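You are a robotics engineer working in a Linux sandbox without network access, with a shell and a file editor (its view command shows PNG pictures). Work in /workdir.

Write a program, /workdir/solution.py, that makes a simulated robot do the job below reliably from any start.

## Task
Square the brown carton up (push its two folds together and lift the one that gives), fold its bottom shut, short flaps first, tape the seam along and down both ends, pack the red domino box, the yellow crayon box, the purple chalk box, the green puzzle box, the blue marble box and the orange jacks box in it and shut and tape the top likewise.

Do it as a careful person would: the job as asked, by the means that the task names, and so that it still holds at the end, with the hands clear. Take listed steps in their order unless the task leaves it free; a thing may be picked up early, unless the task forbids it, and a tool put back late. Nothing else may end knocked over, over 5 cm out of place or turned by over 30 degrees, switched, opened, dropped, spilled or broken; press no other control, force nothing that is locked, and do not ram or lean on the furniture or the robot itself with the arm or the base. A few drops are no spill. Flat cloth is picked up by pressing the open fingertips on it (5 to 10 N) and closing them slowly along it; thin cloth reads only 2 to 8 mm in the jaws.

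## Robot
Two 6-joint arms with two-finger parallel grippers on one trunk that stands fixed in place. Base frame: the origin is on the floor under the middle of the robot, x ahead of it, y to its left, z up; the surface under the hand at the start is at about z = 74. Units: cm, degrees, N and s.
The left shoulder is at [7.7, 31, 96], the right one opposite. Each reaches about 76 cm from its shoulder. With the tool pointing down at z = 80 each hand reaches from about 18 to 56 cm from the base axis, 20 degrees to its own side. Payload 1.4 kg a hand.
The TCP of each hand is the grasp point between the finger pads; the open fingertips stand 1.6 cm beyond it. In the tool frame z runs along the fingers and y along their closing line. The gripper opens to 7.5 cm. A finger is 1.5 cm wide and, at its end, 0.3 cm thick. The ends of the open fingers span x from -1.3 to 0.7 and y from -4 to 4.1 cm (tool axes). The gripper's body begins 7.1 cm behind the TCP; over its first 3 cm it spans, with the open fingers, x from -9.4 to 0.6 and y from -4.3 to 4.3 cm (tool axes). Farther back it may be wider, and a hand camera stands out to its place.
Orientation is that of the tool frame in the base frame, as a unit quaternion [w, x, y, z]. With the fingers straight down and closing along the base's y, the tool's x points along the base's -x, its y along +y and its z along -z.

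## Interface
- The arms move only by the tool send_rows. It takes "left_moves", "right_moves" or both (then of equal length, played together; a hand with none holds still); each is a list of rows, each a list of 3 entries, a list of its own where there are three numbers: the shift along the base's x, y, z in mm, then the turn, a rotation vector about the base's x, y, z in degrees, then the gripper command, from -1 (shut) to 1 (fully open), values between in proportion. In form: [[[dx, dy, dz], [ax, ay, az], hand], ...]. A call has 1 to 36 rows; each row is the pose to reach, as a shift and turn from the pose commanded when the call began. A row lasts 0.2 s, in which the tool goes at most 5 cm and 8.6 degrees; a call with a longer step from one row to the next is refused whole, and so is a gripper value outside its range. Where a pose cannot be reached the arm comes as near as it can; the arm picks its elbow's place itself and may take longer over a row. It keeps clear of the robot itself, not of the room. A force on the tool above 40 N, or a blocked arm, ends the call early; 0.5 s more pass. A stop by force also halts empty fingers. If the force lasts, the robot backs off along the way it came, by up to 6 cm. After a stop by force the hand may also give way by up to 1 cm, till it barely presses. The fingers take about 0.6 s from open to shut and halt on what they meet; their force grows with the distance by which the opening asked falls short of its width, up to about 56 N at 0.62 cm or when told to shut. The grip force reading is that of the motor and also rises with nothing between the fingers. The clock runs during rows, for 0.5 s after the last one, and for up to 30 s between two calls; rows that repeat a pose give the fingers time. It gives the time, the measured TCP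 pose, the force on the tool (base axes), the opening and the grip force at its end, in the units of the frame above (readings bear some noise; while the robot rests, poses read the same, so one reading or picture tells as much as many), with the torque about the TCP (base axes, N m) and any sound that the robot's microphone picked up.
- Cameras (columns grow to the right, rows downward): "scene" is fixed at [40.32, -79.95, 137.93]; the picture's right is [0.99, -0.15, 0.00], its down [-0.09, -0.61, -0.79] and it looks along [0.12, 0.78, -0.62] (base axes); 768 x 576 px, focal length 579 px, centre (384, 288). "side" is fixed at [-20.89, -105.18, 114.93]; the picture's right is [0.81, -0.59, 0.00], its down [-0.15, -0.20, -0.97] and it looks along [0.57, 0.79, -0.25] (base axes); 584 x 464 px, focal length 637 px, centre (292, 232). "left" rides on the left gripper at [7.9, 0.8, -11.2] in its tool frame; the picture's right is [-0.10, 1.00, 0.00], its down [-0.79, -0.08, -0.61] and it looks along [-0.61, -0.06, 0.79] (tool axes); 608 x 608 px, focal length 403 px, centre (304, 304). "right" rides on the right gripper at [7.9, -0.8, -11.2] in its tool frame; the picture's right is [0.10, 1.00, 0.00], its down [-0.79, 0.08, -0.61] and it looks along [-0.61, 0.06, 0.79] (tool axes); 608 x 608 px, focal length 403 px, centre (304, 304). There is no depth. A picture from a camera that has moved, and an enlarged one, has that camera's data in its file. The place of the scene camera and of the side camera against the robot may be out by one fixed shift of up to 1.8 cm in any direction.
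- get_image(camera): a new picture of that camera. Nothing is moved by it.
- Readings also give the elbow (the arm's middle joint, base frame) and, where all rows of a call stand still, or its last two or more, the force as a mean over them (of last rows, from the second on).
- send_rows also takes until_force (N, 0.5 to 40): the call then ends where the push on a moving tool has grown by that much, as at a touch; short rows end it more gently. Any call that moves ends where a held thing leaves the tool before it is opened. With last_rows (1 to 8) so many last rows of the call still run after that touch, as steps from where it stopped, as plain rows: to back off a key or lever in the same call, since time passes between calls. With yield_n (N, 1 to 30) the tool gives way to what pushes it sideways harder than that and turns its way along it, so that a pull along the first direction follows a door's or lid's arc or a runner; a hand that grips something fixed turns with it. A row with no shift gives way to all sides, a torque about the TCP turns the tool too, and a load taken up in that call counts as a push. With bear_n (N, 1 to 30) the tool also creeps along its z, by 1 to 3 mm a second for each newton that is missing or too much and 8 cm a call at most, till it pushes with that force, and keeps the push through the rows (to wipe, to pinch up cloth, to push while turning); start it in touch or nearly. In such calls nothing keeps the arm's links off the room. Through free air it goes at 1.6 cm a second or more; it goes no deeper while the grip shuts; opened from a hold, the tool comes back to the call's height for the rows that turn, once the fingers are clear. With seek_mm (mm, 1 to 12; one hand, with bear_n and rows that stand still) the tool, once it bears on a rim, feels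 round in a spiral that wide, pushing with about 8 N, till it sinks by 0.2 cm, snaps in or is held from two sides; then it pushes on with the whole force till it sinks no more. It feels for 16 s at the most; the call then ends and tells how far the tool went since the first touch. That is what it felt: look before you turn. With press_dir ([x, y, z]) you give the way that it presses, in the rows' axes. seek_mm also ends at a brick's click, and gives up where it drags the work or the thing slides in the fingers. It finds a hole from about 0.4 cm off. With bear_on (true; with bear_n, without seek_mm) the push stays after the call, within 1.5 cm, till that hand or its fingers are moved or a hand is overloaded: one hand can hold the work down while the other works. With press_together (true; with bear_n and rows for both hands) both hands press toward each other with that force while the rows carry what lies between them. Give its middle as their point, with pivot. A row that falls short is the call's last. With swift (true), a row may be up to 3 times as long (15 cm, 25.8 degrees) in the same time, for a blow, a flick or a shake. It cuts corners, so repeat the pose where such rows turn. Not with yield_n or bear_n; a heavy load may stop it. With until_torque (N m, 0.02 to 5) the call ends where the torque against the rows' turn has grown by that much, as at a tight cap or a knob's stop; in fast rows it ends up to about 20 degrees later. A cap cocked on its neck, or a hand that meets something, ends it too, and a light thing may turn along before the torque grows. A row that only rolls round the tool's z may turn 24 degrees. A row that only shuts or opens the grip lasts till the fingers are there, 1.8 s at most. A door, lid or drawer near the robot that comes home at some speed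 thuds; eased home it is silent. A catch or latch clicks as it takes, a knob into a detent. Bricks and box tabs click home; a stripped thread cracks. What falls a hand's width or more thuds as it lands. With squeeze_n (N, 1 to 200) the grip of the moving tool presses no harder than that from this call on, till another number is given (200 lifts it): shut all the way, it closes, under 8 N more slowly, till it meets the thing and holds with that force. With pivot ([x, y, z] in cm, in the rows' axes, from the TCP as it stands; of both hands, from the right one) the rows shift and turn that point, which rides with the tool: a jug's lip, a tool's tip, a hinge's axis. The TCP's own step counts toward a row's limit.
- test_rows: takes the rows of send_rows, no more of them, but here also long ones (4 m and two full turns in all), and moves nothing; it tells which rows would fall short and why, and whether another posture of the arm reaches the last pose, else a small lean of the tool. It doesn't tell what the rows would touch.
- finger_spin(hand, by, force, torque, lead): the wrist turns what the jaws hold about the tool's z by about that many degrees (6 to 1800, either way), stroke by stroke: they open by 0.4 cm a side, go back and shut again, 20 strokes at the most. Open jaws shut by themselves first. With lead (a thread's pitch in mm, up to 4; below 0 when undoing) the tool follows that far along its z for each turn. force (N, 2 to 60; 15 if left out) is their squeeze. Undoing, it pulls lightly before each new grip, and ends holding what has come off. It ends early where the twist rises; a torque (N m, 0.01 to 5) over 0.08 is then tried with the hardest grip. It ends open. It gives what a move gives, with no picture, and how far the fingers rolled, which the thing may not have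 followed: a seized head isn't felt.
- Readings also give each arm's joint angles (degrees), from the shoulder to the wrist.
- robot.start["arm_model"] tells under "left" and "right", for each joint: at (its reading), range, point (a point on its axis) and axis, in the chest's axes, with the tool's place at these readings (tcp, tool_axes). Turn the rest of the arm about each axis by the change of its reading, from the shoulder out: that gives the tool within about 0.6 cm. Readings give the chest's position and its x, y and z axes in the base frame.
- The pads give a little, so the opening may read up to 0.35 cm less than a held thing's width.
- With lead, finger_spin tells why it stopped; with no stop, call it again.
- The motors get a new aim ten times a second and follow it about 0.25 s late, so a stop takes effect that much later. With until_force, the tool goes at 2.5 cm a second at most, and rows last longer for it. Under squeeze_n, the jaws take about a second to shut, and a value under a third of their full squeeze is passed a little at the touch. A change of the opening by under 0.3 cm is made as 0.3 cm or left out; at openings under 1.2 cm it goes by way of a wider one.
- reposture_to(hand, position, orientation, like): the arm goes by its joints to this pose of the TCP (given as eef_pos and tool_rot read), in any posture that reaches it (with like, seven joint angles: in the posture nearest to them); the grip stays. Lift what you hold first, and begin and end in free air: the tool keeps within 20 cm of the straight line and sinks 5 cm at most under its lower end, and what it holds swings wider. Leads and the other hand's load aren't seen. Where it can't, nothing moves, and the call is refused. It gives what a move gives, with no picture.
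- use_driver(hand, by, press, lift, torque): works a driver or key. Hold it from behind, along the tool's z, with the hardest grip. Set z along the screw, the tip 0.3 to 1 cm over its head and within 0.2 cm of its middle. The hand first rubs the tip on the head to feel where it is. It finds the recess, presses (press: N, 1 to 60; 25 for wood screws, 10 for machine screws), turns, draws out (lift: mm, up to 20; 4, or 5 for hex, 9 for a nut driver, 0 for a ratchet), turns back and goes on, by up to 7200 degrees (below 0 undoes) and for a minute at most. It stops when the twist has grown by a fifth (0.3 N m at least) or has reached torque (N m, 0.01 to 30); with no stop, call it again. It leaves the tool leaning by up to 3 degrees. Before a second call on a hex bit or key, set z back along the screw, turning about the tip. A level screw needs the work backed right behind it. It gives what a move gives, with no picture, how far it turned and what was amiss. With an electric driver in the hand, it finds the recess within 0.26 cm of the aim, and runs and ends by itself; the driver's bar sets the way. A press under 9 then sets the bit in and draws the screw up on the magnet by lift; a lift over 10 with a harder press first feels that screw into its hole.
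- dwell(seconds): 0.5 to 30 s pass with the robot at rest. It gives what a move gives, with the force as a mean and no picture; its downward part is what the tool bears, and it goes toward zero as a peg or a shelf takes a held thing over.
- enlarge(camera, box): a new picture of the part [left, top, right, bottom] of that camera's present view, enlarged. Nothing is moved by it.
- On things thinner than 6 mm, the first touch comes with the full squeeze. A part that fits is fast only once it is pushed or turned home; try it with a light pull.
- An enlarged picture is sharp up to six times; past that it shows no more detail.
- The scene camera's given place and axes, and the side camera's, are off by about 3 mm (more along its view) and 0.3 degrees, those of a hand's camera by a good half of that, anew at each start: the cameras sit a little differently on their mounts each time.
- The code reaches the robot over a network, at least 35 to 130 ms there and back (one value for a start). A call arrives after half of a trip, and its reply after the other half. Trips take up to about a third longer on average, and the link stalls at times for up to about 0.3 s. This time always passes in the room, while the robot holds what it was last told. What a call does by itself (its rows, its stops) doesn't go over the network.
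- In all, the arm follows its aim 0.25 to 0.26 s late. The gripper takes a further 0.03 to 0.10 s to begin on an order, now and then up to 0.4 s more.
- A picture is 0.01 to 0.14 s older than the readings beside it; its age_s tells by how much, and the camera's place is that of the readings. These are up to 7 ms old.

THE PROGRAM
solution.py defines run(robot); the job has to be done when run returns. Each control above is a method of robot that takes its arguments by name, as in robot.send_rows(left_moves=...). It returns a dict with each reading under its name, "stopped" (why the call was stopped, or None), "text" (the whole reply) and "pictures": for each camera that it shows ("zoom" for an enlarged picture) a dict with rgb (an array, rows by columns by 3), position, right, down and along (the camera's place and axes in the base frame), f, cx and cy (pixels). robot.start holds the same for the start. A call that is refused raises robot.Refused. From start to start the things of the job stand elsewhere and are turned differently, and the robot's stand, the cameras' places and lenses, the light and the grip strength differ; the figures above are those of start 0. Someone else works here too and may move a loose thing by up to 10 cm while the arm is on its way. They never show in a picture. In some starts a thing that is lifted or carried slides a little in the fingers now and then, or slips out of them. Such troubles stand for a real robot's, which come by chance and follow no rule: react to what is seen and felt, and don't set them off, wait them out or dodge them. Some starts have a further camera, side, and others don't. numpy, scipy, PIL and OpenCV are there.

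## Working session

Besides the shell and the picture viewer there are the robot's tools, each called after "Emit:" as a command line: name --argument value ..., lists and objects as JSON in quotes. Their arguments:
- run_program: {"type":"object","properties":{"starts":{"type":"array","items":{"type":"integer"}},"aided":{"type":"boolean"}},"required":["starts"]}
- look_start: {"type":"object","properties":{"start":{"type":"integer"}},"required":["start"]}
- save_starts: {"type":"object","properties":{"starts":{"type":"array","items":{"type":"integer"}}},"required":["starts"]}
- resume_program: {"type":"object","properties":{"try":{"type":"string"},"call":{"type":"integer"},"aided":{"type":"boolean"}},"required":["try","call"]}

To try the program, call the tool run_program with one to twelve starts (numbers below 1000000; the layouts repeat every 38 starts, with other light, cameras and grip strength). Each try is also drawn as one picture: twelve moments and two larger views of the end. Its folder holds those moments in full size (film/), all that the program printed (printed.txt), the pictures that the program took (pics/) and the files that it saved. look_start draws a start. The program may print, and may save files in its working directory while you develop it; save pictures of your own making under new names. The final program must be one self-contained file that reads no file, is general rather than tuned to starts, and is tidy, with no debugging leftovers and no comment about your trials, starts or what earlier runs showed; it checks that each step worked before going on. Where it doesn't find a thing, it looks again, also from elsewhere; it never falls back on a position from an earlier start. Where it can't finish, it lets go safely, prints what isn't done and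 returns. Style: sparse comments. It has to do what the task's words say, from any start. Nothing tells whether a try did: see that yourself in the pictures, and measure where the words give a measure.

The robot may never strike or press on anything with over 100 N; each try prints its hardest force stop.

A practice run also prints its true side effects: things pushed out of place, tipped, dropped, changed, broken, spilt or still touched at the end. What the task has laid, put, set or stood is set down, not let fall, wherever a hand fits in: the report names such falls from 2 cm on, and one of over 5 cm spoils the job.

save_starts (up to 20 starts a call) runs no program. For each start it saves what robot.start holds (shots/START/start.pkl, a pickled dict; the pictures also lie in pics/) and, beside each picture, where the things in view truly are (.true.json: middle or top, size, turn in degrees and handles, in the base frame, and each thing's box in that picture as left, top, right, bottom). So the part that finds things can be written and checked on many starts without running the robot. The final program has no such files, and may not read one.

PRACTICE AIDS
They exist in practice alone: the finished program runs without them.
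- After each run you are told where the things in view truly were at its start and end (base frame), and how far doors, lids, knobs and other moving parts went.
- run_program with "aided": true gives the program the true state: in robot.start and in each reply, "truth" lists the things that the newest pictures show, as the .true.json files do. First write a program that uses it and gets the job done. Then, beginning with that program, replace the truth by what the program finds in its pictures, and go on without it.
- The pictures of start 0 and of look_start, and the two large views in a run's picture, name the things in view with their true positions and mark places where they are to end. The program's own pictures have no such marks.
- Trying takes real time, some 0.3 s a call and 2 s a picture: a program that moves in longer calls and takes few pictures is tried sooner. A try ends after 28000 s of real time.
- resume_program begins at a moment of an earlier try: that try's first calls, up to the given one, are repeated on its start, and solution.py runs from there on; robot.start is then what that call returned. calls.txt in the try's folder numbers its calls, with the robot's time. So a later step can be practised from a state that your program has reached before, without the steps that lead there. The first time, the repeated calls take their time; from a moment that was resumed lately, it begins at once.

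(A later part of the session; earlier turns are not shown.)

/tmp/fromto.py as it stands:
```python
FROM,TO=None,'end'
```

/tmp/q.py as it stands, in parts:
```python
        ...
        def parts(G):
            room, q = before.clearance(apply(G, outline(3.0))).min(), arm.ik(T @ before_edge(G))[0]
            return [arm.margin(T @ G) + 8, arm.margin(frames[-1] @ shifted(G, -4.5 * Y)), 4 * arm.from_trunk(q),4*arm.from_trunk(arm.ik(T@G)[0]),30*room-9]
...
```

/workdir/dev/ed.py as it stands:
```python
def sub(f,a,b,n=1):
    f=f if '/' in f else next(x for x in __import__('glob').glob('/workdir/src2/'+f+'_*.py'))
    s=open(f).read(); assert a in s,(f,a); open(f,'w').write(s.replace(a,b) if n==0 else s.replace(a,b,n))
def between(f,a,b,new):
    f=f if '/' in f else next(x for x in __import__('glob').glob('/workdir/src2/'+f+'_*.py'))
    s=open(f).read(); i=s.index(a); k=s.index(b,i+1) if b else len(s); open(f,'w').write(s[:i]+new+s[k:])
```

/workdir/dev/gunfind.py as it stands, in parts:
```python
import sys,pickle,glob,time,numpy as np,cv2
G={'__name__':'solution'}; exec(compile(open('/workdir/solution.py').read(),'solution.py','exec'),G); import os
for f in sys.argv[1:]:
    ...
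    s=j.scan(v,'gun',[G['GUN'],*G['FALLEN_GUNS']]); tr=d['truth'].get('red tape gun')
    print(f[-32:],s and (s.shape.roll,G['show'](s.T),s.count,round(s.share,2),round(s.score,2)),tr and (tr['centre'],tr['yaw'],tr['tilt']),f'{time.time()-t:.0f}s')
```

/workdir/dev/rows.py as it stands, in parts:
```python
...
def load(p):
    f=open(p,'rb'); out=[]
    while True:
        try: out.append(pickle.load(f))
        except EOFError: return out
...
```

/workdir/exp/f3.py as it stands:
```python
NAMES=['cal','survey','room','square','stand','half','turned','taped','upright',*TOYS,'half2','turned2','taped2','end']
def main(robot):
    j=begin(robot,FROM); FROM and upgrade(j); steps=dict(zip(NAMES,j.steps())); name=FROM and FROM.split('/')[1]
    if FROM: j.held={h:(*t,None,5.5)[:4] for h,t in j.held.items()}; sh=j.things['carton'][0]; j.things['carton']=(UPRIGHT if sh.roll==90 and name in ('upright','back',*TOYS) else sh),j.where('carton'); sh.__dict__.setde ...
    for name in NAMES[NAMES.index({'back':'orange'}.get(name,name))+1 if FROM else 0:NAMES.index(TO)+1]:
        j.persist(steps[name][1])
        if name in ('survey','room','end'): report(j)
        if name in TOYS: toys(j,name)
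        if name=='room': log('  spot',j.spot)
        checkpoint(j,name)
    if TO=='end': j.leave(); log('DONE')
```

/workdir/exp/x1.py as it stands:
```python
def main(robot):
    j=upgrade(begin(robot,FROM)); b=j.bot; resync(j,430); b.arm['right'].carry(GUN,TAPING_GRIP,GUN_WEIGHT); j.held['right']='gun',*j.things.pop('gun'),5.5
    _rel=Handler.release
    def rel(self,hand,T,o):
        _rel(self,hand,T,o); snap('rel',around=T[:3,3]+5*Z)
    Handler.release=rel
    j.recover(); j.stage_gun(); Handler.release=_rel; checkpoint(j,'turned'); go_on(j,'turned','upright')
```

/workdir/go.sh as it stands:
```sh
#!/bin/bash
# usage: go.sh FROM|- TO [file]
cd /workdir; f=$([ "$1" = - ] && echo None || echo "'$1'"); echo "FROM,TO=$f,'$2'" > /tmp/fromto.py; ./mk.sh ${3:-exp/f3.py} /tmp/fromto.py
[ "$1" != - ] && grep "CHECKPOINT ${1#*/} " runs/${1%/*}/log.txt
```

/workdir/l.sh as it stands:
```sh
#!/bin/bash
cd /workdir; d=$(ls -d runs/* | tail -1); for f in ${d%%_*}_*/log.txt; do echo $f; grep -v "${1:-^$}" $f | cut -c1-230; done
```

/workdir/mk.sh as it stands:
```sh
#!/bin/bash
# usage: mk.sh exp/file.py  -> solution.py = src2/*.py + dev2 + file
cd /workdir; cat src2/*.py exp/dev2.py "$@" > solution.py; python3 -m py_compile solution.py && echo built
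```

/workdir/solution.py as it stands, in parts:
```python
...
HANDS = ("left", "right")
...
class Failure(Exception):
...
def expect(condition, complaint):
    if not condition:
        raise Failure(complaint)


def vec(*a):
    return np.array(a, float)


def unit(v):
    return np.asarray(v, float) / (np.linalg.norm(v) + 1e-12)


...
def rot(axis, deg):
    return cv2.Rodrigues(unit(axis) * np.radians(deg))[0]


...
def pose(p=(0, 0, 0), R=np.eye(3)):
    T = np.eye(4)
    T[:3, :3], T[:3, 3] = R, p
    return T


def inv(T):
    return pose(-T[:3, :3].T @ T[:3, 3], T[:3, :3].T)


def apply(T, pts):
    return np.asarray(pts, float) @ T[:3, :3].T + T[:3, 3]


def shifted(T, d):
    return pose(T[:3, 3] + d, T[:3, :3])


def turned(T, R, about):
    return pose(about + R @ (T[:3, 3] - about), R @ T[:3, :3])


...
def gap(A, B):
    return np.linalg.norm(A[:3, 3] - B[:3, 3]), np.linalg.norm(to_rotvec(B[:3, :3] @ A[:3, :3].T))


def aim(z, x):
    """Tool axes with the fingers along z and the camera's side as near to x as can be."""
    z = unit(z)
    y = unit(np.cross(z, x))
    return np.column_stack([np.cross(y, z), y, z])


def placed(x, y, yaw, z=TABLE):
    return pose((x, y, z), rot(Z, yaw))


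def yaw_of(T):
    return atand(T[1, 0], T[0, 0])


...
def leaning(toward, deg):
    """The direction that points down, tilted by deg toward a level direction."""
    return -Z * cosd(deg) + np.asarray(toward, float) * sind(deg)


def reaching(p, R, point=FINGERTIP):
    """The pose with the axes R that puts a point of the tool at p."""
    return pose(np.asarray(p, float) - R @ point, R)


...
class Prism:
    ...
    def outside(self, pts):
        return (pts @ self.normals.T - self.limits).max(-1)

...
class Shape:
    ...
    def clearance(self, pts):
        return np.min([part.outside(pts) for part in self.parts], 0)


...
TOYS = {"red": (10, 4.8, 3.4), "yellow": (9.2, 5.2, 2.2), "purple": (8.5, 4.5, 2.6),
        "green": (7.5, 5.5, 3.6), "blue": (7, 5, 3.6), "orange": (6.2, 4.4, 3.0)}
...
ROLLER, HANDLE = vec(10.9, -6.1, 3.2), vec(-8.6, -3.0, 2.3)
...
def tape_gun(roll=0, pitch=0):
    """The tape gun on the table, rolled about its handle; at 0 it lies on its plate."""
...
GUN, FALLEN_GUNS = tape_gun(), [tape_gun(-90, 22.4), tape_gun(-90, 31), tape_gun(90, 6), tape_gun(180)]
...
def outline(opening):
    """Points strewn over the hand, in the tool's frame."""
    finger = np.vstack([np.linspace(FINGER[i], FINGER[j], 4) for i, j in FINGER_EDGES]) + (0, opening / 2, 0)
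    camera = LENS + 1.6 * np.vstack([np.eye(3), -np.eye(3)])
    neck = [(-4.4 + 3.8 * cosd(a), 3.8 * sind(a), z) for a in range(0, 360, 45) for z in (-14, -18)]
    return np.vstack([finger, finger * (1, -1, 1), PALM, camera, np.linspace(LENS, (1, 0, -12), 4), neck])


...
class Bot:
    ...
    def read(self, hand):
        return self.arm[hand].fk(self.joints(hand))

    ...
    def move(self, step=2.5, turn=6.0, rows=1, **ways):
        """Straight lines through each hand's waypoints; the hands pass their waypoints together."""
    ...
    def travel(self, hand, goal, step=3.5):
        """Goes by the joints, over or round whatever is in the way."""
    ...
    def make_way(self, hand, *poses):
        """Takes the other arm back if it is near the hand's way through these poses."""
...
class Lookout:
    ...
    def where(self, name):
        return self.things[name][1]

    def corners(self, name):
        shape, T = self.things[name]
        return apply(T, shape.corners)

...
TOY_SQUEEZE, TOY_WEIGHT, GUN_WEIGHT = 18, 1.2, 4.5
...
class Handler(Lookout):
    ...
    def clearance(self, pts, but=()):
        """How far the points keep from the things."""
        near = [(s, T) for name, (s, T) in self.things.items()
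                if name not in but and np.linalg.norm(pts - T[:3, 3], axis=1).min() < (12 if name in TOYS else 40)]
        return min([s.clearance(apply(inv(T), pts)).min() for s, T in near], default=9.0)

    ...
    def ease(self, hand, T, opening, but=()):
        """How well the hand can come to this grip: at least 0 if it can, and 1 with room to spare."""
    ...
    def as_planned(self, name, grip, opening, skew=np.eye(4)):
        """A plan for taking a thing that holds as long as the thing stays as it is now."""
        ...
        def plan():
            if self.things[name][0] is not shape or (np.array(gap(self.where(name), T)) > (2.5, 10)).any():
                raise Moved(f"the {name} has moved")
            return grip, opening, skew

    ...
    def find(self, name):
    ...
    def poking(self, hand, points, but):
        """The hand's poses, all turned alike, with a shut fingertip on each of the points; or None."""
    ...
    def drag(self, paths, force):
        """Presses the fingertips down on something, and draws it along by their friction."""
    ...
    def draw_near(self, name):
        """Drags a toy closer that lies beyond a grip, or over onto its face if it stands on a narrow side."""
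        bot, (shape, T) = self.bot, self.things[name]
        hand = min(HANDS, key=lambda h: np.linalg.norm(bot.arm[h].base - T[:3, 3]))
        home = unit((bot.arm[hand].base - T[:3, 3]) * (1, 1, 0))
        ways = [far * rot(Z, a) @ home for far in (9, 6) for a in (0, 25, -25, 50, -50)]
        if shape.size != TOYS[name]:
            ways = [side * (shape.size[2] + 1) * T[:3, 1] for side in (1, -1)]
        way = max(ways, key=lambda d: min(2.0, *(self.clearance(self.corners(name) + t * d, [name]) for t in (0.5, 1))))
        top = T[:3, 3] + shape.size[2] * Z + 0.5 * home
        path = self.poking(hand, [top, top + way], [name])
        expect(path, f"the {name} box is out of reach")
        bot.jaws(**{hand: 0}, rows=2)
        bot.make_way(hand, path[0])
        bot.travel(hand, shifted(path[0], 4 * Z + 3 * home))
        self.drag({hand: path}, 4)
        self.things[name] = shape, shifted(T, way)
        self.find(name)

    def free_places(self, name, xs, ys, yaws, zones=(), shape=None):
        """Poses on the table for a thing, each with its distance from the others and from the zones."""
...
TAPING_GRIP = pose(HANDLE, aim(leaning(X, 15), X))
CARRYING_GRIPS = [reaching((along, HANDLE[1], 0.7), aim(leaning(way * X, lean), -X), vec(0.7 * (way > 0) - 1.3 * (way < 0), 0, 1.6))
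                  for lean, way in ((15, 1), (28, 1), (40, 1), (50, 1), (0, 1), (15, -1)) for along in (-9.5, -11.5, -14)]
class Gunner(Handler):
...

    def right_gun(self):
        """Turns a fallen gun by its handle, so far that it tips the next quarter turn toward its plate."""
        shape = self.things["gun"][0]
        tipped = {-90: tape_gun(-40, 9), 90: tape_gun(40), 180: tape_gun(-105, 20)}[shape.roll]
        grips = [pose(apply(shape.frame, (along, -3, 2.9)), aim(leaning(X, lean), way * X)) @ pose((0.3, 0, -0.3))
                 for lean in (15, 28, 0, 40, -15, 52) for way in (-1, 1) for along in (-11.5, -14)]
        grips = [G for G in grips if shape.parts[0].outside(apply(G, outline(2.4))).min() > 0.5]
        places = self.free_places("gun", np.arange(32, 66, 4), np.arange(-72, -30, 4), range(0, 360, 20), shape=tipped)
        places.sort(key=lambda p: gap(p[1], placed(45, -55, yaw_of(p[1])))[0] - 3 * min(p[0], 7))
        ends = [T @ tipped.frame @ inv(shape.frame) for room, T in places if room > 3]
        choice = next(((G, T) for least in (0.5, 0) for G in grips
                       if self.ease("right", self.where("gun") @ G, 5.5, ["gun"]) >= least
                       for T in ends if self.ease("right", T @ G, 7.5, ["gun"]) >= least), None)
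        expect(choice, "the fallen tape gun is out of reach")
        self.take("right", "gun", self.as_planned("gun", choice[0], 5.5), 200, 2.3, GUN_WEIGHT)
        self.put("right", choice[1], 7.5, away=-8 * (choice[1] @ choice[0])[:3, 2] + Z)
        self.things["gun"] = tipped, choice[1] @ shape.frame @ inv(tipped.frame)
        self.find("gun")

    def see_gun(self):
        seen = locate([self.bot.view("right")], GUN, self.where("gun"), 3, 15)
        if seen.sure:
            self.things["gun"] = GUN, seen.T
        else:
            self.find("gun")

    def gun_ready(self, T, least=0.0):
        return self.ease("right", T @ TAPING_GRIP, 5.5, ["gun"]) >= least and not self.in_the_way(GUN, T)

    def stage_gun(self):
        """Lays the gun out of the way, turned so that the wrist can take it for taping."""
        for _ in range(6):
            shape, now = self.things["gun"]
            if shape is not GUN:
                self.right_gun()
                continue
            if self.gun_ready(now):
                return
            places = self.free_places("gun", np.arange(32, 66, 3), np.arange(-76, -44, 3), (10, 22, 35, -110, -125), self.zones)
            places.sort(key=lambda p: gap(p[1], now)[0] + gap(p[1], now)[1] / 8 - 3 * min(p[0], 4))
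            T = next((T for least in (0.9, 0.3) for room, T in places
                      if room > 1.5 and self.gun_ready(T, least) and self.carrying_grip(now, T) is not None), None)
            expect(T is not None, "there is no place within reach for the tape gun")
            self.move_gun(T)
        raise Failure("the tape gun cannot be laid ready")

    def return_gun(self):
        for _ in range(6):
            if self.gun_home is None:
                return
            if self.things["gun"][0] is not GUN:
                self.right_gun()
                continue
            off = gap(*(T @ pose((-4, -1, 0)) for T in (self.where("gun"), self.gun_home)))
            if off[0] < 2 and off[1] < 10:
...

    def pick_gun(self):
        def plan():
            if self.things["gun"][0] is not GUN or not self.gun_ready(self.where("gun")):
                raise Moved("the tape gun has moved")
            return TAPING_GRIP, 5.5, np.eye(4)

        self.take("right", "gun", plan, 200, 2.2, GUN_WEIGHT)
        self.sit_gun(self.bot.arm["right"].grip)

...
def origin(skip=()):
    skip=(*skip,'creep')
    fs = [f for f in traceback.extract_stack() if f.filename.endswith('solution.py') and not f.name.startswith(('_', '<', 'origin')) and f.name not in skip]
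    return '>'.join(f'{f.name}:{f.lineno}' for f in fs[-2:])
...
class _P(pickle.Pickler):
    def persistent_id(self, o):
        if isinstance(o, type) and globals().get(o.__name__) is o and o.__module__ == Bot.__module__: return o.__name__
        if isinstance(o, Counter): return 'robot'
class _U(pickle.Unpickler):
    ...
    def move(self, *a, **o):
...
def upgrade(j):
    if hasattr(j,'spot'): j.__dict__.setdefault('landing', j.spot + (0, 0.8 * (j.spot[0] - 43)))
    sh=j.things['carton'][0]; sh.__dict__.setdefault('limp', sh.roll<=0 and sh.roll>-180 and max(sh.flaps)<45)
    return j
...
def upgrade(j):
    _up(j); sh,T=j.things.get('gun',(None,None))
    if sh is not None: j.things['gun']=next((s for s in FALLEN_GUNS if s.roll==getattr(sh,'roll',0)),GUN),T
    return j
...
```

```bash
cd /workdir && cat > /tmp/e.py <<'EOF'
exec(open('/workdir/dev/ed.py').read())
between('h','''    def right_gun(self):''','''    def see_gun(self):''','''    def tip_gun_over(self):
        """Pushes the gun, which stands on an edge, over onto its plate."""
        bot, (shape, T) = self.bot, self.things["gun"]
        way = -(T @ shape.frame)[:3, 2]
        path = self.poking("right", [apply(T @ shape.frame, 7.8 * Z) + 3.4 * Z], [])
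        expect(path, "the fallen tape gun is out of reach")
        bot.jaws(right=0, rows=2)
        bot.make_way("right", path[0])
        bot.travel("right", shifted(path[0], 5 * Z - 2 * way))
        bot.move(right=path[0], step=1.5)
        bot.move(right=shifted(path[0], 8.5 * way), step=0.7)
        bot.move(right=shifted(path[0], 4 * way + 7 * Z))
        self.things["gun"] = GUN, shifted(T, 8 * way)
        self.find("gun")

    def turn_gun_up(self):
        """Takes the gun, which lies hub down, by its handle and stands it on the rim of its roll."""
        (shape, now), edge = self.things["gun"], tape_gun(-100, 5)
        grips = [shape.frame @ turned(G, rot(X, 180), (0, HANDLE[1], 2.9)) for G in CARRYING_GRIPS]
        grips = [G for G in grips if self.ease("right", now @ G, 5.5, ["gun"]) >= 0]
        places = self.free_places("gun", np.arange(32, 66, 4), np.arange(-72, -30, 4), range(0, 360, 20), shape=edge)
        places.sort(key=lambda p: np.linalg.norm(p[1][:2, 3] - (45, -55)) - 3 * min(p[0], 7))
        ends = [T @ edge.frame @ inv(shape.frame) for room, T in places if room > 3]
        grip, end = next(((G, T) for least in (0.5, 0) for T in ends for G in grips[:4]
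                          if self.ease("right", T @ G, 7.5, ["gun"]) >= least), (None, None))
        if grip is None:
            return self.draw_near("gun")
        self.take("right", "gun", self.as_planned("gun", grip, 5.5), 200, 2.2, GUN_WEIGHT)
        self.put("right", end, 7.5, away=Z - 7 * (end @ grip)[:3, 2])
        self.find("gun")

    def right_gun(self):
        for _ in range(6):
            if self.things["gun"][0] is GUN:
                return
            self.turn_gun_up() if self.things["gun"][0].roll == 180 else self.tip_gun_over()
        raise Failure("the tape gun does not come to lie on its plate")

''')
between('h','''CARRYING_GRIPS = ''','''    def tip_gun_over''','''

def handle_grips():
    """Grips from above for carrying the gun, the steadiest first."""
    for flip, lean, along in product((1, -1), (15, 28, 40, 50, 0, -15, -30, -42), (-9.5, -11.5, -14, -16.5)):
        corner = vec(0.7 if lean * flip >= 0 else -1.3, 0, 1.6)
        grip = reaching((along, HANDLE[1], 0.7), aim(leaning(X, lean), -flip * X), corner)
        if GUN.parts[0].outside(apply(grip, outline(2.2))).min() > 0.3 and grip[0, 3] > -17:
            yield grip


CARRYING_GRIPS = sorted(handle_grips(), key=lambda grip: grip[0, 3] < -16)


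class Gunner(Handler):
    """Moves the tape gun, and lays tape with it."""

    def gun_grips(self, T, least=0.0, among=CARRYING_GRIPS):
        return [grip for grip in among if self.ease("right", T @ grip, 5.5, ["gun"]) >= least]

    def move_gun(self, places):
        """Carries the gun to the first of these places that one grip serves, or else to where it is easier to take."""
        now = self.where("gun")
        grips = {least: self.gun_grips(now, least) for least in (0.5, 0)}
        if not grips[0]:
            return self.draw_near("gun")

        def first(places):
            return next(((grip, T) for T in places for least in grips for grip in self.gun_grips(T, least, grips[least])), None)

        def halfway():
            found = self.free_places("gun", (38, 44, 50), (-48, -54, -60), range(-60, 61, 20))
            found.sort(key=lambda p: abs(yaw_of(p[1]) + 25) / 10 - min(p[0], 4))
            return (T for room, T in found if room > 1.5 and gap(T, now)[1] > 15)

        choice = first(places) or first(halfway())
        expect(choice, "there is no place within reach for the tape gun")
        self.take("right", "gun", self.as_planned("gun", choice[0], 5.5), 200, 2.2, GUN_WEIGHT)
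        self.put("right", choice[1], 5.5)
        self.see_gun()

''')
between('h','''        for _ in range(6):
            shape, now = self.things["gun"]''','''    def pick_gun''','''        for _ in range(6):
            self.right_gun()
            now = self.where("gun")
            if self.gun_ready(now):
                return
            places = self.free_places("gun", np.arange(32, 66, 3), np.arange(-76, -44, 3), (10, 22, 35, -110, -125), self.zones)
            near = self.gun_home if gap(now, self.gun_home)[0] > 12 else now
            places.sort(key=lambda p: gap(p[1], near)[0] + gap(p[1], near)[1] / 8 - 3 * min(p[0], 4))
            self.move_gun(T for least in (0.9, 0.3) for room, T in places if room > 1.5 and self.gun_ready(T, least))
        raise Failure("the tape gun cannot be laid ready")

    def return_gun(self):
        if self.gun_home is None:
            return
        for _ in range(6):
            self.right_gun()
            off = gap(*(T @ pose((-4, -1, 0)) for T in (self.where("gun"), self.gun_home)))
            if off[0] < 2 and off[1] < 10:
                return
            self.move_gun([self.gun_home])
        raise Failure("the tape gun is not back in its place")

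''')
between('g','''        """Drags a toy closer''','''        expect(path, f"the {name} box is out''','''        """Drags a thing closer that lies beyond a grip, or a toy over onto its face if it stands on a narrow side."""
        bot, (shape, T) = self.bot, self.things[name]
        hand = min(HANDS, key=lambda h: np.linalg.norm(bot.arm[h].base - T[:3, 3]))
        home = unit((bot.arm[hand].base - T[:3, 3]) * (1, 1, 0))
        ways = [far * rot(Z, a) @ home for far in (9, 6) for a in (0, 25, -25, 50, -50)]
        if name in TOYS and shape.size != TOYS[name]:
            ways = [side * (shape.size[2] + 1) * T[:3, 1] for side in (1, -1)]
        way = max(ways, key=lambda d: min(2.0, *(self.clearance(self.corners(name) + t * d, [name]) for t in (0.5, 1))))
        top = T[:3, 3] + shape.corners[:, 2].max() * Z + (0.5 if name in TOYS else -2.2) * home
        path = self.poking(hand, [top, top + way], [name])
''')
sub('g','''f"the {name} box is out of reach"''','''f"the {name} is out of reach"''')
sub('g','''        self.drag({hand: path}, 4)''','''        self.drag({hand: path}, 4 if name in TOYS else 9)''')
EOF
python3 /tmp/e.py; ./go.sh - end; cat > dev/gunplan.py <<'EOF'
import sys,pickle,time,numpy as np,os
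os.chdir('/tmp'); G={'__name__':'solution'}; exec(compile(open('/workdir/solution.py').read(),'solution.py','exec'),G); globals().update({k:v for k,v in G.items() if not k.startswith('__')})
u=_U(open('/workdir/runs/088_start3/turned.ck','rb')); u.robot=None; j=upgrade(u.load()[2]); print(len(CARRYING_GRIPS))
class Stop(Exception): pass
def take(hand,name,plan,*a): j.g=plan()[0]
def put(hand,T,*a,**k):
    if j.things['gun'][0] is not GUN: raise Stop('U')
    j.things['gun']=GUN,T; j.acts+='m'
def jaws(*a,**k): raise Stop('P')
def draw(n):
    T=j.where('gun'); home=unit((j.bot.arm['right'].base-T[:3,3])*(1,1,0)); top=T[:3,3]+5.6*Z-2.2*home
    expect(j.poking('right',[top,top+9*home],['gun']),'x'); j.things['gun']=j.things['gun'][0],shifted(T,8*home); j.acts+='d'
j.take,j.put,j.draw_near,j.see_gun,j.bot.jaws=take,put,draw,lambda:0,jaws; G['log']=lambda *a:None
for sh in [GUN,*FALLEN_GUNS[::2],FALLEN_GUNS[3]]:
  for xy in ((46,-55),(54,-70),(35,-50),(58,-50)):
    out=[]; t=time.time()
    for yaw in range(0,360,45):
        j.things['gun']=sh,placed(*xy,yaw); j.acts=''
        try: j.stage_gun(); out.append(j.acts or 'ok')
        except Stop as s: out.append(j.acts+s.args[0])
        except Failure: out.append(j.acts+'-')
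    print(sh.roll,xy,*out,f'{time.time()-t:.0f}s',flush=True)
EOF
python3 dev/gunplan.py
```

```text
built
44
0 (46, -55) m ok m m m m m m 1s
0 (54, -70) m dd ddm ddm ddm dm m m 1s
0 (35, -50) m m m m m m m m 1s
0 (58, -50) m dm dm dm dm dm m m 1s
-90 (46, -55) P P P P P P P P 0s
-90 (54, -70) P P P P P P P P 0s
-90 (35, -50) P P P P P P P P 0s
-90 (58, -50) P P P P P P P P 0s
90 (46, -55) P P P P P P P P 0s
90 (54, -70) P P P P P P P P 0s
90 (35, -50) P P P P P P P P 0s
90 (58, -50) P P P P P P P P 0s
180 (46, -55) U U U U U U U U 7s
180 (54, -70) U dU dU ddU ddU ddU dU U 13s
180 (35, -50) U U d- U U U U U 12s
180 (58, -50) U U dU dU dU dU dU U 10s
```

```bash
cd /workdir && ./go.sh 088_start3/turned end exp/x1.py
```

```text
built
CHECKPOINT turned call 410 t 646.4 real 711
```

Emit:
resume_program --try "088_start3" --call 430 --aided true

```text
start 3: the program ran to its end; ended at 1005 s after 179 calls; force stops 0; side effects: none; picture: runs/093_start3/film.png
truly, at the start (base frame, cm): brown carton middle [38.5, -9.5, 74.2], turned -90.0 degrees; red domino box middle [23.6, 7.3, 75.7], turned 71.0 degrees; brown carton inside top [34.5, -9.5, 81.8], turned -90.0 degrees; yellow crayon box middle [57.1, 17.6, 75.1], turned 79.0 degrees; purple chalk box middle [36.5, 6.6, 75.3], turned 33.0 degrees; green puzzle box middle [40.7, 22.1, 75.8], turned 7.0 degrees; blue marble box middle [44.9, 32.4, 75.8], turned 15.0 degrees; orange jacks box middle [54.2, 28.5, 75.5], turned 30.0 degrees; brown carton left bottom flap middle [30.5, -6.0, 74.8], turned to 0.0 degrees (shut 90.0, open 0.0); brown carton front bottom flap middle [30.1, -9.5, 74.2], turned to 0.0 degrees (shut 90.0, open 0.0); brown carton left wall middle [38.5, -6.0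, 74.8], turned to 2.0 degrees (shut 90.0, open 0.0); brown carton back bottom flap middle [30.1, -24.5, 75.1], turned to 0.0 degrees (shut 90.0, open 0.0); brown carton left top flap middle [46.5, -6.0, 74.8], turned to 0.0 degrees (shut 90.0, open 0.0); brown carton front top flap middle [46.9, -9.5, 74.2], turned to 0.0 degrees (shut 90.0, open 0.0); brown carton back wall middle [38.5, -24.5, 75.1], turned to 178.0 degrees (shut 90.0, open 0.0); brown carton right bottom flap middle [30.5, -28.0, 74.4], turned to -0.0 degrees (shut 90.0, open 0.0)
truly, at the end (base frame, cm): brown carton middle [35.6, -13.6, 78.7], turned 90.0 degrees; red domino box middle [23.6, 7.3, 75.7], turned 71.0 degrees; brown carton inside top [43.3, -13.6, 74.8], turned 90.0 degrees; yellow crayon box middle [57.1, 17.6, 75.1], turned 79.0 degrees; purple chalk box middle [27.0, 19.7, 75.3], turned -20.0 degrees; green puzzle box middle [40.7, 22.1, 75.8], turned 7.0 degrees; blue marble box middle [44.9, 32.4, 75.8], turned 15.0 degrees; orange jacks box middle [54.2, 28.5, 75.5], turned 30.0 degrees; brown carton front top flap middle [35.9, -13.6, 87.1], turned to 3.9 degrees (shut 90.0, open 0.0); brown carton left top flap middle [43.3, -24.7, 86.7], turned to 0.1 degrees (shut 90.0, open 0.0); brown carton right top flap middle [43.3, -2.4, 86.7], turned to -0.0 degrees (shut 90.0, open 0.0); brown carton left wall middle [43.3, -24.7, 78.7], turned to 89.7 degrees (shut 90.0, open 0.0); brown carton right wall middle [43.3, -2.4, 78.7], turned to 89.7 degrees (shut 90.0, open 0.0); brown carton back top flap middle [51.0, -13.5, 87.1], turned to 0.3 degrees (shut 90.0, open 0.0); brown carton front bottom flap middle [39.4, -13.6, 74.2], turned to 90.2 degrees (shut 90.0, open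 0.0); brown carton left bottom flap middle [43.3, -20.9, 74.6], turned to 89.9 degrees (shut 90.0, open 0.0)
truly, parts that move: brown carton left bottom flap turns from 90 (shut) to 0 (open) degrees: 0 at the start, 0 to 90 on the way, 89.9 at the end; brown carton front bottom flap turns from 90 (shut) to 0 (open) degrees: 0 at the start, 0 to 90.3 on the way, 90.2 at the end; brown carton left wall turns from 90 (shut) to 0 (open) degrees: 2 at the start, 2 to 89.7 on the way, 89.7 at the end; brown carton back bottom flap turns from 90 (shut) to 0 (open) degrees: 0 at the start, 0 to 90.2 on the way, 90.2 at the end; brown carton left top flap turns from 90 (shut) to 0 (open) degrees: 0 at the start, 0 to 0.1 on the way, 0.1 at the end; brown carton front top flap turns from 90 (shut) to 0 (open) degrees: 0 at the start, 0 to 3.9 on the way, 3.9 at the end; brown carton back wall turns from 90 (shut) to 0 (open) degrees: 178 at the start, 90.3 to 178 on the way, 90.3 at the end; brown carton right bottom flap turns from 90 (shut) to 0 (open) degrees: -0 at the start, -0 to 90 on the way, 89.9 at the end
```

```bash
cd /workdir && ./l.sh | cut -c1-150
```

```text
runs/093_start3/log.txt
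  TRUE rel [50.7, -9.7, 88.6] yaw 88.0 tilt 90 wall 89.7 bbf=90 fbf=90 lbf=90 rbf=90
  see main:2582>recover:2345 (43.5,-12.9,-92)->(43.5,-9.6,-89) r-90 w90 n851 sh0.60 sc0.32 v3 | [51.0, -9.5, 86.1] yaw 92.0 tilt 90 wall 89.7 bbf=90 f
CHECKPOINT turned call 456 t 726.2 real 77
  see slide:1576>clamp:1554 (43.0,-13.0,-90)->(43.1,-13.1,-89) r-90 w90 n356 sh0.83 sc0.40 v1 | [50.6, -13.0, 86.1] yaw 92.0 tilt 90 wall 89.7 bbf=90 
  held [-0.4  0.   0.1  0.4 -0.3 -1.3] mid [ 44.1 -39.3  98.9] tilt 90 ([43.8, -39.0, 98.3], 90)
  held [ 0.1  0.1 -0.   0.7  0.3 -0.9] mid [ 44.4 -42.2 109.4] tilt 90 ([44.2, -41.7, 108.9], 90)
  see tape_half:2214>let_up:2226 (43.1,-13.1,-89)->(43.3,-12.8,-88) r-90 w90 n891 sh0.70 sc0.33 v3 | [50.8, -12.7, 86.1] yaw 92.0 tilt 90 wall 89.7 bb
  see tape_on:2246>tape_half:2217 (43.3,-12.8,-88)->(43.3,-12.8,-88) r-90 w90 n759 sh0.70 sc0.37 v3 | [50.8, -12.7, 86.1] yaw 92.0 tilt 90 wall 89.7 b
  tape [ 6.3 21.3] rips 9 True
CHECKPOINT taped call 554 t 893.4 real 244
  see turn_over:2251>tumble:1980 (47.0,-19.0,-90)->(46.2,-19.0,-81) r-180 w90 n335 sh0.92 sc0.66 v1 | [46.0, -19.2, 74.2] yaw 99.0 tilt 0 wall 89.7 bb
  see slide:1576>clamp:1554 (48.0,-19.0,-90)->(48.1,-18.9,-88) r-180 w90 n328 sh0.92 sc0.67 v1 | [47.9, -19.1, 74.2] yaw 92.0 tilt 0 wall 89.7 bbf=90 
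  see turn_over:2253>set_on_end:2021 (43.0,-13.0,-90)->(43.5,-13.5,-90) r90 w90 n344 sh0.87 sc0.47 v1 | [35.6, -13.6, 78.7] yaw 90.0 tilt 90 wall 89.7
CHECKPOINT upright call 609 t 1005.3 real 339
```

```bash
cd /workdir && ls && wc -l src2/*.py && cat go.sh && cat exp/f3.py && cat exp/dev2.py && cat s.sh l.sh
```

```text
__pycache__
dev
dry.sh
exp
go.sh
l.sh
mk.sh
o.sh
pics
runs
s.sh
shots
solution.py
src
src2
start0
t.sh
v.sh
   208 src2/a_kin.py
   288 src2/b_see.py
    68 src2/c_things.py
   404 src2/d_bot.py
    76 src2/e_cal.py
   154 src2/f_look.py
   380 src2/g_hand.py
   227 src2/h_gun.py
   587 src2/i_job.py
  2392 total
#!/bin/bash
# usage: go.sh FROM|- TO [file]
cd /workdir; f=$([ "$1" = - ] && echo None || echo "'$1'"); echo "FROM,TO=$f,'$2'" > /tmp/fromto.py; ./mk.sh ${3:-exp/f3.py} /tmp/fromto.py
[ "$1" != - ] && grep "CHECKPOINT ${1#*/} " runs/${1%/*}/log.txt
NAMES=['cal','survey','room','square','stand','half','turned','taped','upright',*TOYS,'half2','turned2','taped2','end']
def main(robot):
    j=begin(robot,FROM); FROM and upgrade(j); steps=dict(zip(NAMES,j.steps())); name=FROM and FROM.split('/')[1]
    if FROM: j.held={h:(*t,None,5.5)[:4] for h,t in j.held.items()}; sh=j.things['carton'][0]; j.things['carton']=(UPRIGHT if sh.roll==90 and name in ('upright','back',*TOYS) else sh),j.where('carton'); sh.__dict__.setdefault('flaps',(0,0,0))
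    for name in NAMES[NAMES.index({'back':'orange'}.get(name,name))+1 if FROM else 0:NAMES.index(TO)+1]:
        j.persist(steps[name][1])
        if name in ('survey','room','end'): report(j)
        if name in TOYS: toys(j,name)
        if name=='room': log('  spot',j.spot)
        checkpoint(j,name)
    if TO=='end': j.leave(); log('DONE')

# ---- development helpers
import json, pickle, time, os, traceback
np.set_printoptions(precision=2, suppress=True, linewidth=200)
_LOG = open('log.txt', 'a'); _TR = open('trace.txt', 'a'); _JL = open('joints.pk', 'ab'); DRY = False; _J = [None]; _N = [0]; _T = {}; _T0 = time.time()
def log(*a):
    print(*a, file=_LOG, flush=True)
def origin(skip=()):
    skip=(*skip,'creep')
    fs = [f for f in traceback.extract_stack() if f.filename.endswith('solution.py') and not f.name.startswith(('_', '<', 'origin')) and f.name not in skip]
    return '>'.join(f'{f.name}:{f.lineno}' for f in fs[-2:])
class Counter:
    def __init__(self, robot, n=0):
        self._r, self.n, self.start, self.Refused = robot, n, robot.start, robot.Refused
    def __getattr__(self, name):
        f = getattr(self._r, name)
        def g(**k):
            self.n += 1; r = f(**k)
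            if not DRY and name in ('send_rows', 'dwell') and _J[0]:
                b = _J[0].bot; old, b.last = b.last, r
                pickle.dump((self.n, name, k, {h: (a.nominal.ik(a.sent)[0], b.joints(h), a.way.copy(), a.trim.copy(), a.push.copy(), a.weight) for h, a in b.arm.items()}), _JL); _JL.flush(); b.last = old
            if r.get('truth') and r.get('pictures'): _T.update({t['name']: dict(t, n=self.n) for t in r['truth']})
            return r
        return g
class _P(pickle.Pickler):
    def persistent_id(self, o):
        if isinstance(o, type) and globals().get(o.__name__) is o and o.__module__ == Bot.__module__: return o.__name__
        if isinstance(o, Counter): return 'robot'
class _U(pickle.Unpickler):
    def persistent_load(self, k): return self.robot if k == 'robot' else globals()[k]
def checkpoint(j, name):
    if DRY: log('#', name); return
    with open(name + '.ck', 'wb') as f: _P(f).dump((j.bot.robot.n, _N[0], j))
    log(f'CHECKPOINT {name} call {j.bot.robot.n} t {j.bot.last["clock"]} real {time.time()-_T0:.0f}')
def begin(robot, ck=None):
    rob = Counter(robot)
    if ck is None: _J[0] = Job(rob)
    else:
        u = _U(open('/workdir/runs/' + ck + '.ck', 'rb')); u.robot = rob; rob.n, _N[0], _J[0] = u.load()
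        for a in _J[0].bot.arm.values(): a.__dict__.setdefault('lag', np.array([-STICTION, STICTION]))
    return _J[0]
def fresh(): return {k: t for k, t in _T.items() if t['n'] >= _J[0].bot.robot.n - 3}
def flaps(T): return {''.join(w[0] for w in k.split()[2:]): t['now'] for k, t in T.items() if k.startswith('brown carton') and 'now' in t}
def cshort(T=None):
    T = fresh() if T is None else T; f = flaps(T); c = T.get('brown carton'); w = f.get('lw', f.get('rw', 180 - f['bw'] if 'bw' in f else None))
    return (f"{c['centre']} yaw {c['yaw']} tilt {c['tilt']}" if c else '-') + f' wall {w} ' + ' '.join(f'{k}={v:.0f}' for k, v in sorted(f.items()) if k.endswith('f') and abs(v) > 2)
def keep(v, tag):
    _N[0] += 1; name = f's{_N[0]:03d}_{tag}_{v.camera}'; cv2.imwrite(name + '.png', v.raw[..., ::-1]); j = _J[0]
    with open(name + '.pk', 'wb') as f: _P(f).dump(dict(T=v.T, f=v.f, c=v.centre, free=np.packbits(v.free > .5), gains=j.bot.gains.get(v.camera), things={k: t for k, t in j.things.items()}, truth=fresh(), camera=v.camera))
_view = Bot.view
def _viewed(self, camera, around=None, radius=0.0, picture=None):
    picture = picture or self.picture(camera, around, radius); v = _view(self, camera, picture=picture); v.raw = picture['rgb']
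    if not DRY: keep(v, origin(('view', 'glance', 'sweep', 'snap')).split('>')[-1].split(':')[0])
    return v
Bot.view = _viewed
def snap(tag='', cam='side', around=None, r=24):
    j = _J[0]; b = j.bot
    if DRY: return
    if cam == 'side' and not hasattr(b, 'side'):
        try: b.side = b.robot.get_image(camera='side')['pictures']['side']
        except Exception: b.side = None
    if cam == 'side' and b.side is None: cam = 'scene'
    around = j.where('carton')[:3, 3] + 11 * Z if around is None else np.asarray(around, float)
    if cam == 'side':
        old, b.scene = b.scene, b.side; whole = View(b.side, camera_pose(b.side)); b.scene = old
        H, W = whole.free.shape; s = whole.f * r / np.linalg.norm(around - whole.T[:3, 3]); uv = whole.project(around)
        p = b.robot.enlarge(camera='side', box=[int(c) for c in (max(0, uv[0] - s * 4 / 3), max(0, uv[1] - s), min(W, uv[0] + s * 4 / 3), min(H, uv[1] + s))])['pictures']['zoom']
    else: p = b.picture(cam, around, r)
    _N[0] += 1; cv2.imwrite(f's{_N[0]:03d}_{tag}_snap.png', p['rgb'][..., ::-1]); log('  TRUE', tag, cshort())
def brief(tag, hands=HANDS):
    b = _J[0].bot; log(f"  {tag} " + ' | '.join(f"{h[0]} {b.tip(h).round(1)} e{b.miss(h).round(1)} w{b.width(h)}" for h in hands))
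def show(T): return f'({T[0,3]:.1f},{T[1,3]:.1f},{yaw_of(T):.0f})'
_send = Bot.send
def _sent(self, rows, opening=None, **o):
    why = _send(self, rows, opening, **o)
    if not DRY:
        print(self.robot.n, origin(('play', 'move', 'press')), *[f"{h[0]} {self.tip(h).round(1)} e{self.miss(h).round(1)} r{gap(self.read(h), self.goal(h))[1]:.0f} w{self.width(h)}" + (f" p{self.arm[h].push.round(0)}" if np.any(self.arm[h].push) else '') for h in HANDS if h in rows or np.any(self.arm[h].push)], *[l for l in self.last['text'].splitlines() if l.startswith('heard')], file=_TR, flush=True)
    if why: log('  !! STOP', origin(('play', 'move', 'press', 'settle', 'travel')), why[:130])
    return why
Bot.send = _sent
_play = Bot.play
def _played(self, poses, push=None, **o):
    for h, path in poses.items():
        ms = [self.arm[h].ik(T) for T in path]; i = int(np.argmin([m[1] for m in ms]))
        if ms[i][1] < -1: log('  !! REACH', origin(('play', 'move', 'press', 'settle')), h, path[i][:3, 3], ms[i][0].round(0), round(ms[i][1], 1))
    return _play(self, poses, push, **o)
Bot.play = _played
_see = Lookout.see_carton
def _seen(self, shapes=None, guess=None, *a, **k):
    g = self.where('carton') if guess is None else guess; views = _see(self, shapes, guess, *a, **k); sh, T = self.things['carton']
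    if not DRY:
        s = Sighting(views, sh, T, (.2,)); log(f'  see {origin(("see_carton",))} {show(g)}->{show(T)} r{sh.roll} w{sh.wall} n{s.count} sh{s.share:.2f} sc{s.score:.2f} v{len(views)} |', cshort())
    return views
Lookout.see_carton = _seen
_adjust = adjust
def adjust(bot, fits, T):
    U, m = _adjust(bot, fits, T); log('  cal', ''.join(v.camera[0] for v, _ in fits), m.round(0).astype(int), show(U), bot.arm['left'].offset.round(1), bot.arm['right'].offset.round(1)); return U, m
def true_of(name):
    return next((t for k, t in _T.items() if k.startswith(name if name != 'gun' else 'red tape gun') and (name == 'gun' or k.endswith('box'))), None)
def report(j):
    out = []
    for k, (s, T) in j.things.items():
        t = true_of(k) if k in TOYS or k == 'gun' else None
        if t and k == 'gun': T = T @ pose((-4.0, -.8, 0))
        out.append(f'{k}{show(T)}' + (f'e{(T[:2,3]-t["centre"][:2]).round(1)}{wrap(yaw_of(T)-t["yaw"],180):.0f}' if t else ''))
    log('  ', ' '.join(out))
_Failure_init = Failure.__init__
def _failing(self, *a):
    _Failure_init(self, *a); log('  !! FAIL', origin(('expect', 'play', 'move', 'press', 'settle')), str(a[0])[:100] if a else '')
Failure.__init__ = _failing
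_run = run
def run(robot):
    try: main(robot)
    except Exception as e:
        log('ABORT', repr(e)[:200], [(f.name, f.lineno) for f in traceback.extract_tb(e.__traceback__)][1:])
        if not DRY and 'carton' in _J[0].things: snap('abort', r=30)
def watch(fn, every=1, split=0, r=24):
    """after each move made by the function fn: log the truth and keep a picture"""
    old = Bot.move; k = [0]
    def move(self, *a, **o):
        hands = [h for h in HANDS if h in o]; line = sys._getframe(1).f_lineno
        if sys._getframe(1).f_code.co_name != fn: return old(self, *a, **o)
        parts = [o]
        if split and all(isinstance(o[h], list) for h in hands): parts = [{**o, **{h: o[h][i] for h in hands}} for i in range(len(o[hands[0]]))]
        elif split and not any(isinstance(o[h], list) for h in hands) and any(np.any(self.arm[h].push) for h in hands):
            n = max(1, int(max(gap(self.goal(h), o[h])[0] for h in hands) / split)); parts = [{**o, **{h: blend(self.goal(h), o[h], (i + 1) / n) for h in hands}} for i in range(n)]
        for p in parts:
            old(self, *a, **p)
            if not DRY and any(np.any(self.arm[h].push) for h in HANDS):
                k[0] += 1
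                if k[0] % every == 0: snap(f'{fn}{line}', r=r); brief('    ')
    Bot.move = move
import sys
def watch2(fn, r=26, parts=3):
    """after each move made by fn (lists of waypoints in a few parts): log the truth and keep a picture"""
    old = Bot.move
    def move(self, *a, **o):
        if sys._getframe(1).f_code.co_name != fn or DRY: return old(self, *a, **o)
        hands = [h for h in HANDS if h in o]; n = max(len(o[h]) if isinstance(o[h], list) else 1 for h in hands)
        for ix in np.array_split(np.arange(n), min(parts, n)):
            old(self, *a, **{**o, **{h: [o[h][i] for i in ix] for h in hands if isinstance(o[h], list)}})
            snap(f'{fn}{sys._getframe(1).f_lineno}', r=r); brief('    ', hands)
    Bot.move = move

_tape_seen = Gunner.tape_seen
def _tseen(self, B, view):
    r = [6, 22] if DRY else _tape_seen(self, B, view); log('  tape', np.round(r, 1), 'rips', self.bot.heard.count('rip'), 'snap' in self.bot.heard); return r
Gunner.tape_seen = _tseen
_held = Gunner.see_gun_held
def _hseen(self):
    if DRY: return
    a = self.bot.arm['right']; g = a.grip; _held(self); G = self.bot.read('right') @ inv(a.grip); t = true_of('gun')
    log('  held', difference(g, a.grip).round(1), 'mid', apply(G, (-4, -.8, 2.9)).round(1), 'tilt %.0f' % np.degrees(np.arccos(G[2, 2])), t and (t['centre'], t['tilt']))
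Gunner.see_gun_held = _hseen
def toys(j, n):
    t = true_of(n)
    if t: log('  TOY', n, apply(inv(j.where('carton')), t['centre']).round(1), round(wrap(t['yaw'] - yaw_of(j.where('carton')), 180)), t['tilt'])
def upgrade(j):
    if hasattr(j,'spot'): j.__dict__.setdefault('landing', j.spot + (0, 0.8 * (j.spot[0] - 43)))
    sh=j.things['carton'][0]; sh.__dict__.setdefault('limp', sh.roll<=0 and sh.roll>-180 and max(sh.flaps)<45)
    return j
_up=upgrade
def upgrade(j):
    _up(j); sh,T=j.things.get('gun',(None,None))
    if sh is not None: j.things['gun']=next((s for s in FALLEN_GUNS if s.roll==getattr(sh,'roll',0)),GUN),T
    return j
def resync(j, n):
    """for a resume from a call between checkpoints"""
    b=j.bot; b.last=b.robot.start; b.robot.n=n
    for h,a in b.arm.items(): a.sent,a.goal,a.push,a.trim,a.opening,a.adrift,a.turning=b.reported(h),b.read(h),0*Z,np.zeros(6),b.width(h),True,b.joints(h)
def go_on(j,frm,to):
    steps=dict(zip(NAMES,j.steps()))
    for name in NAMES[NAMES.index(frm)+1:NAMES.index(to)+1]:
        j.persist(steps[name][1])
        if name in ('survey','room','end'): report(j)
        if name in TOYS: toys(j,name)
        checkpoint(j,name)
    if to=='end': j.leave(); log('DONE')
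NAMES=['cal','survey','room','square','stand','half','turned','taped','upright',*TOYS,'half2','turned2','taped2','end']
_srch=Lookout.search
def _search(self,name,*a,**k):
    _srch(self,name,*a,**k); t=true_of(name); log('  found',name,getattr(self.things[name][0],'roll',''),show(self.where(name)),t and (t['centre'],t['yaw'],t['tilt']))
Lookout.search=_search
#!/bin/bash
# summary of runs: s.sh 083 084 ...
cd /workdir; for n in "${@:-$(ls runs | tail -1 | cut -c1-3)}"; do for d in runs/${n}_*; do echo "== $d: $(grep CHECKPOINT $d/log.txt | tail -1)"; awk '/CHECKPOINT/{c=$2; next} /!! (FAIL|REACH)|ABORT|DONE|TOY|  tape /{print "  [" c "]" substr($0,1,175)}' $d/log.txt | grep -v "${EX:-zzzz}"; done; done
#!/bin/bash
cd /workdir; d=$(ls -d runs/* | tail -1); for f in ${d%%_*}_*/log.txt; do echo $f; grep -v "${1:-^$}" $f | cut -c1-230; done
```

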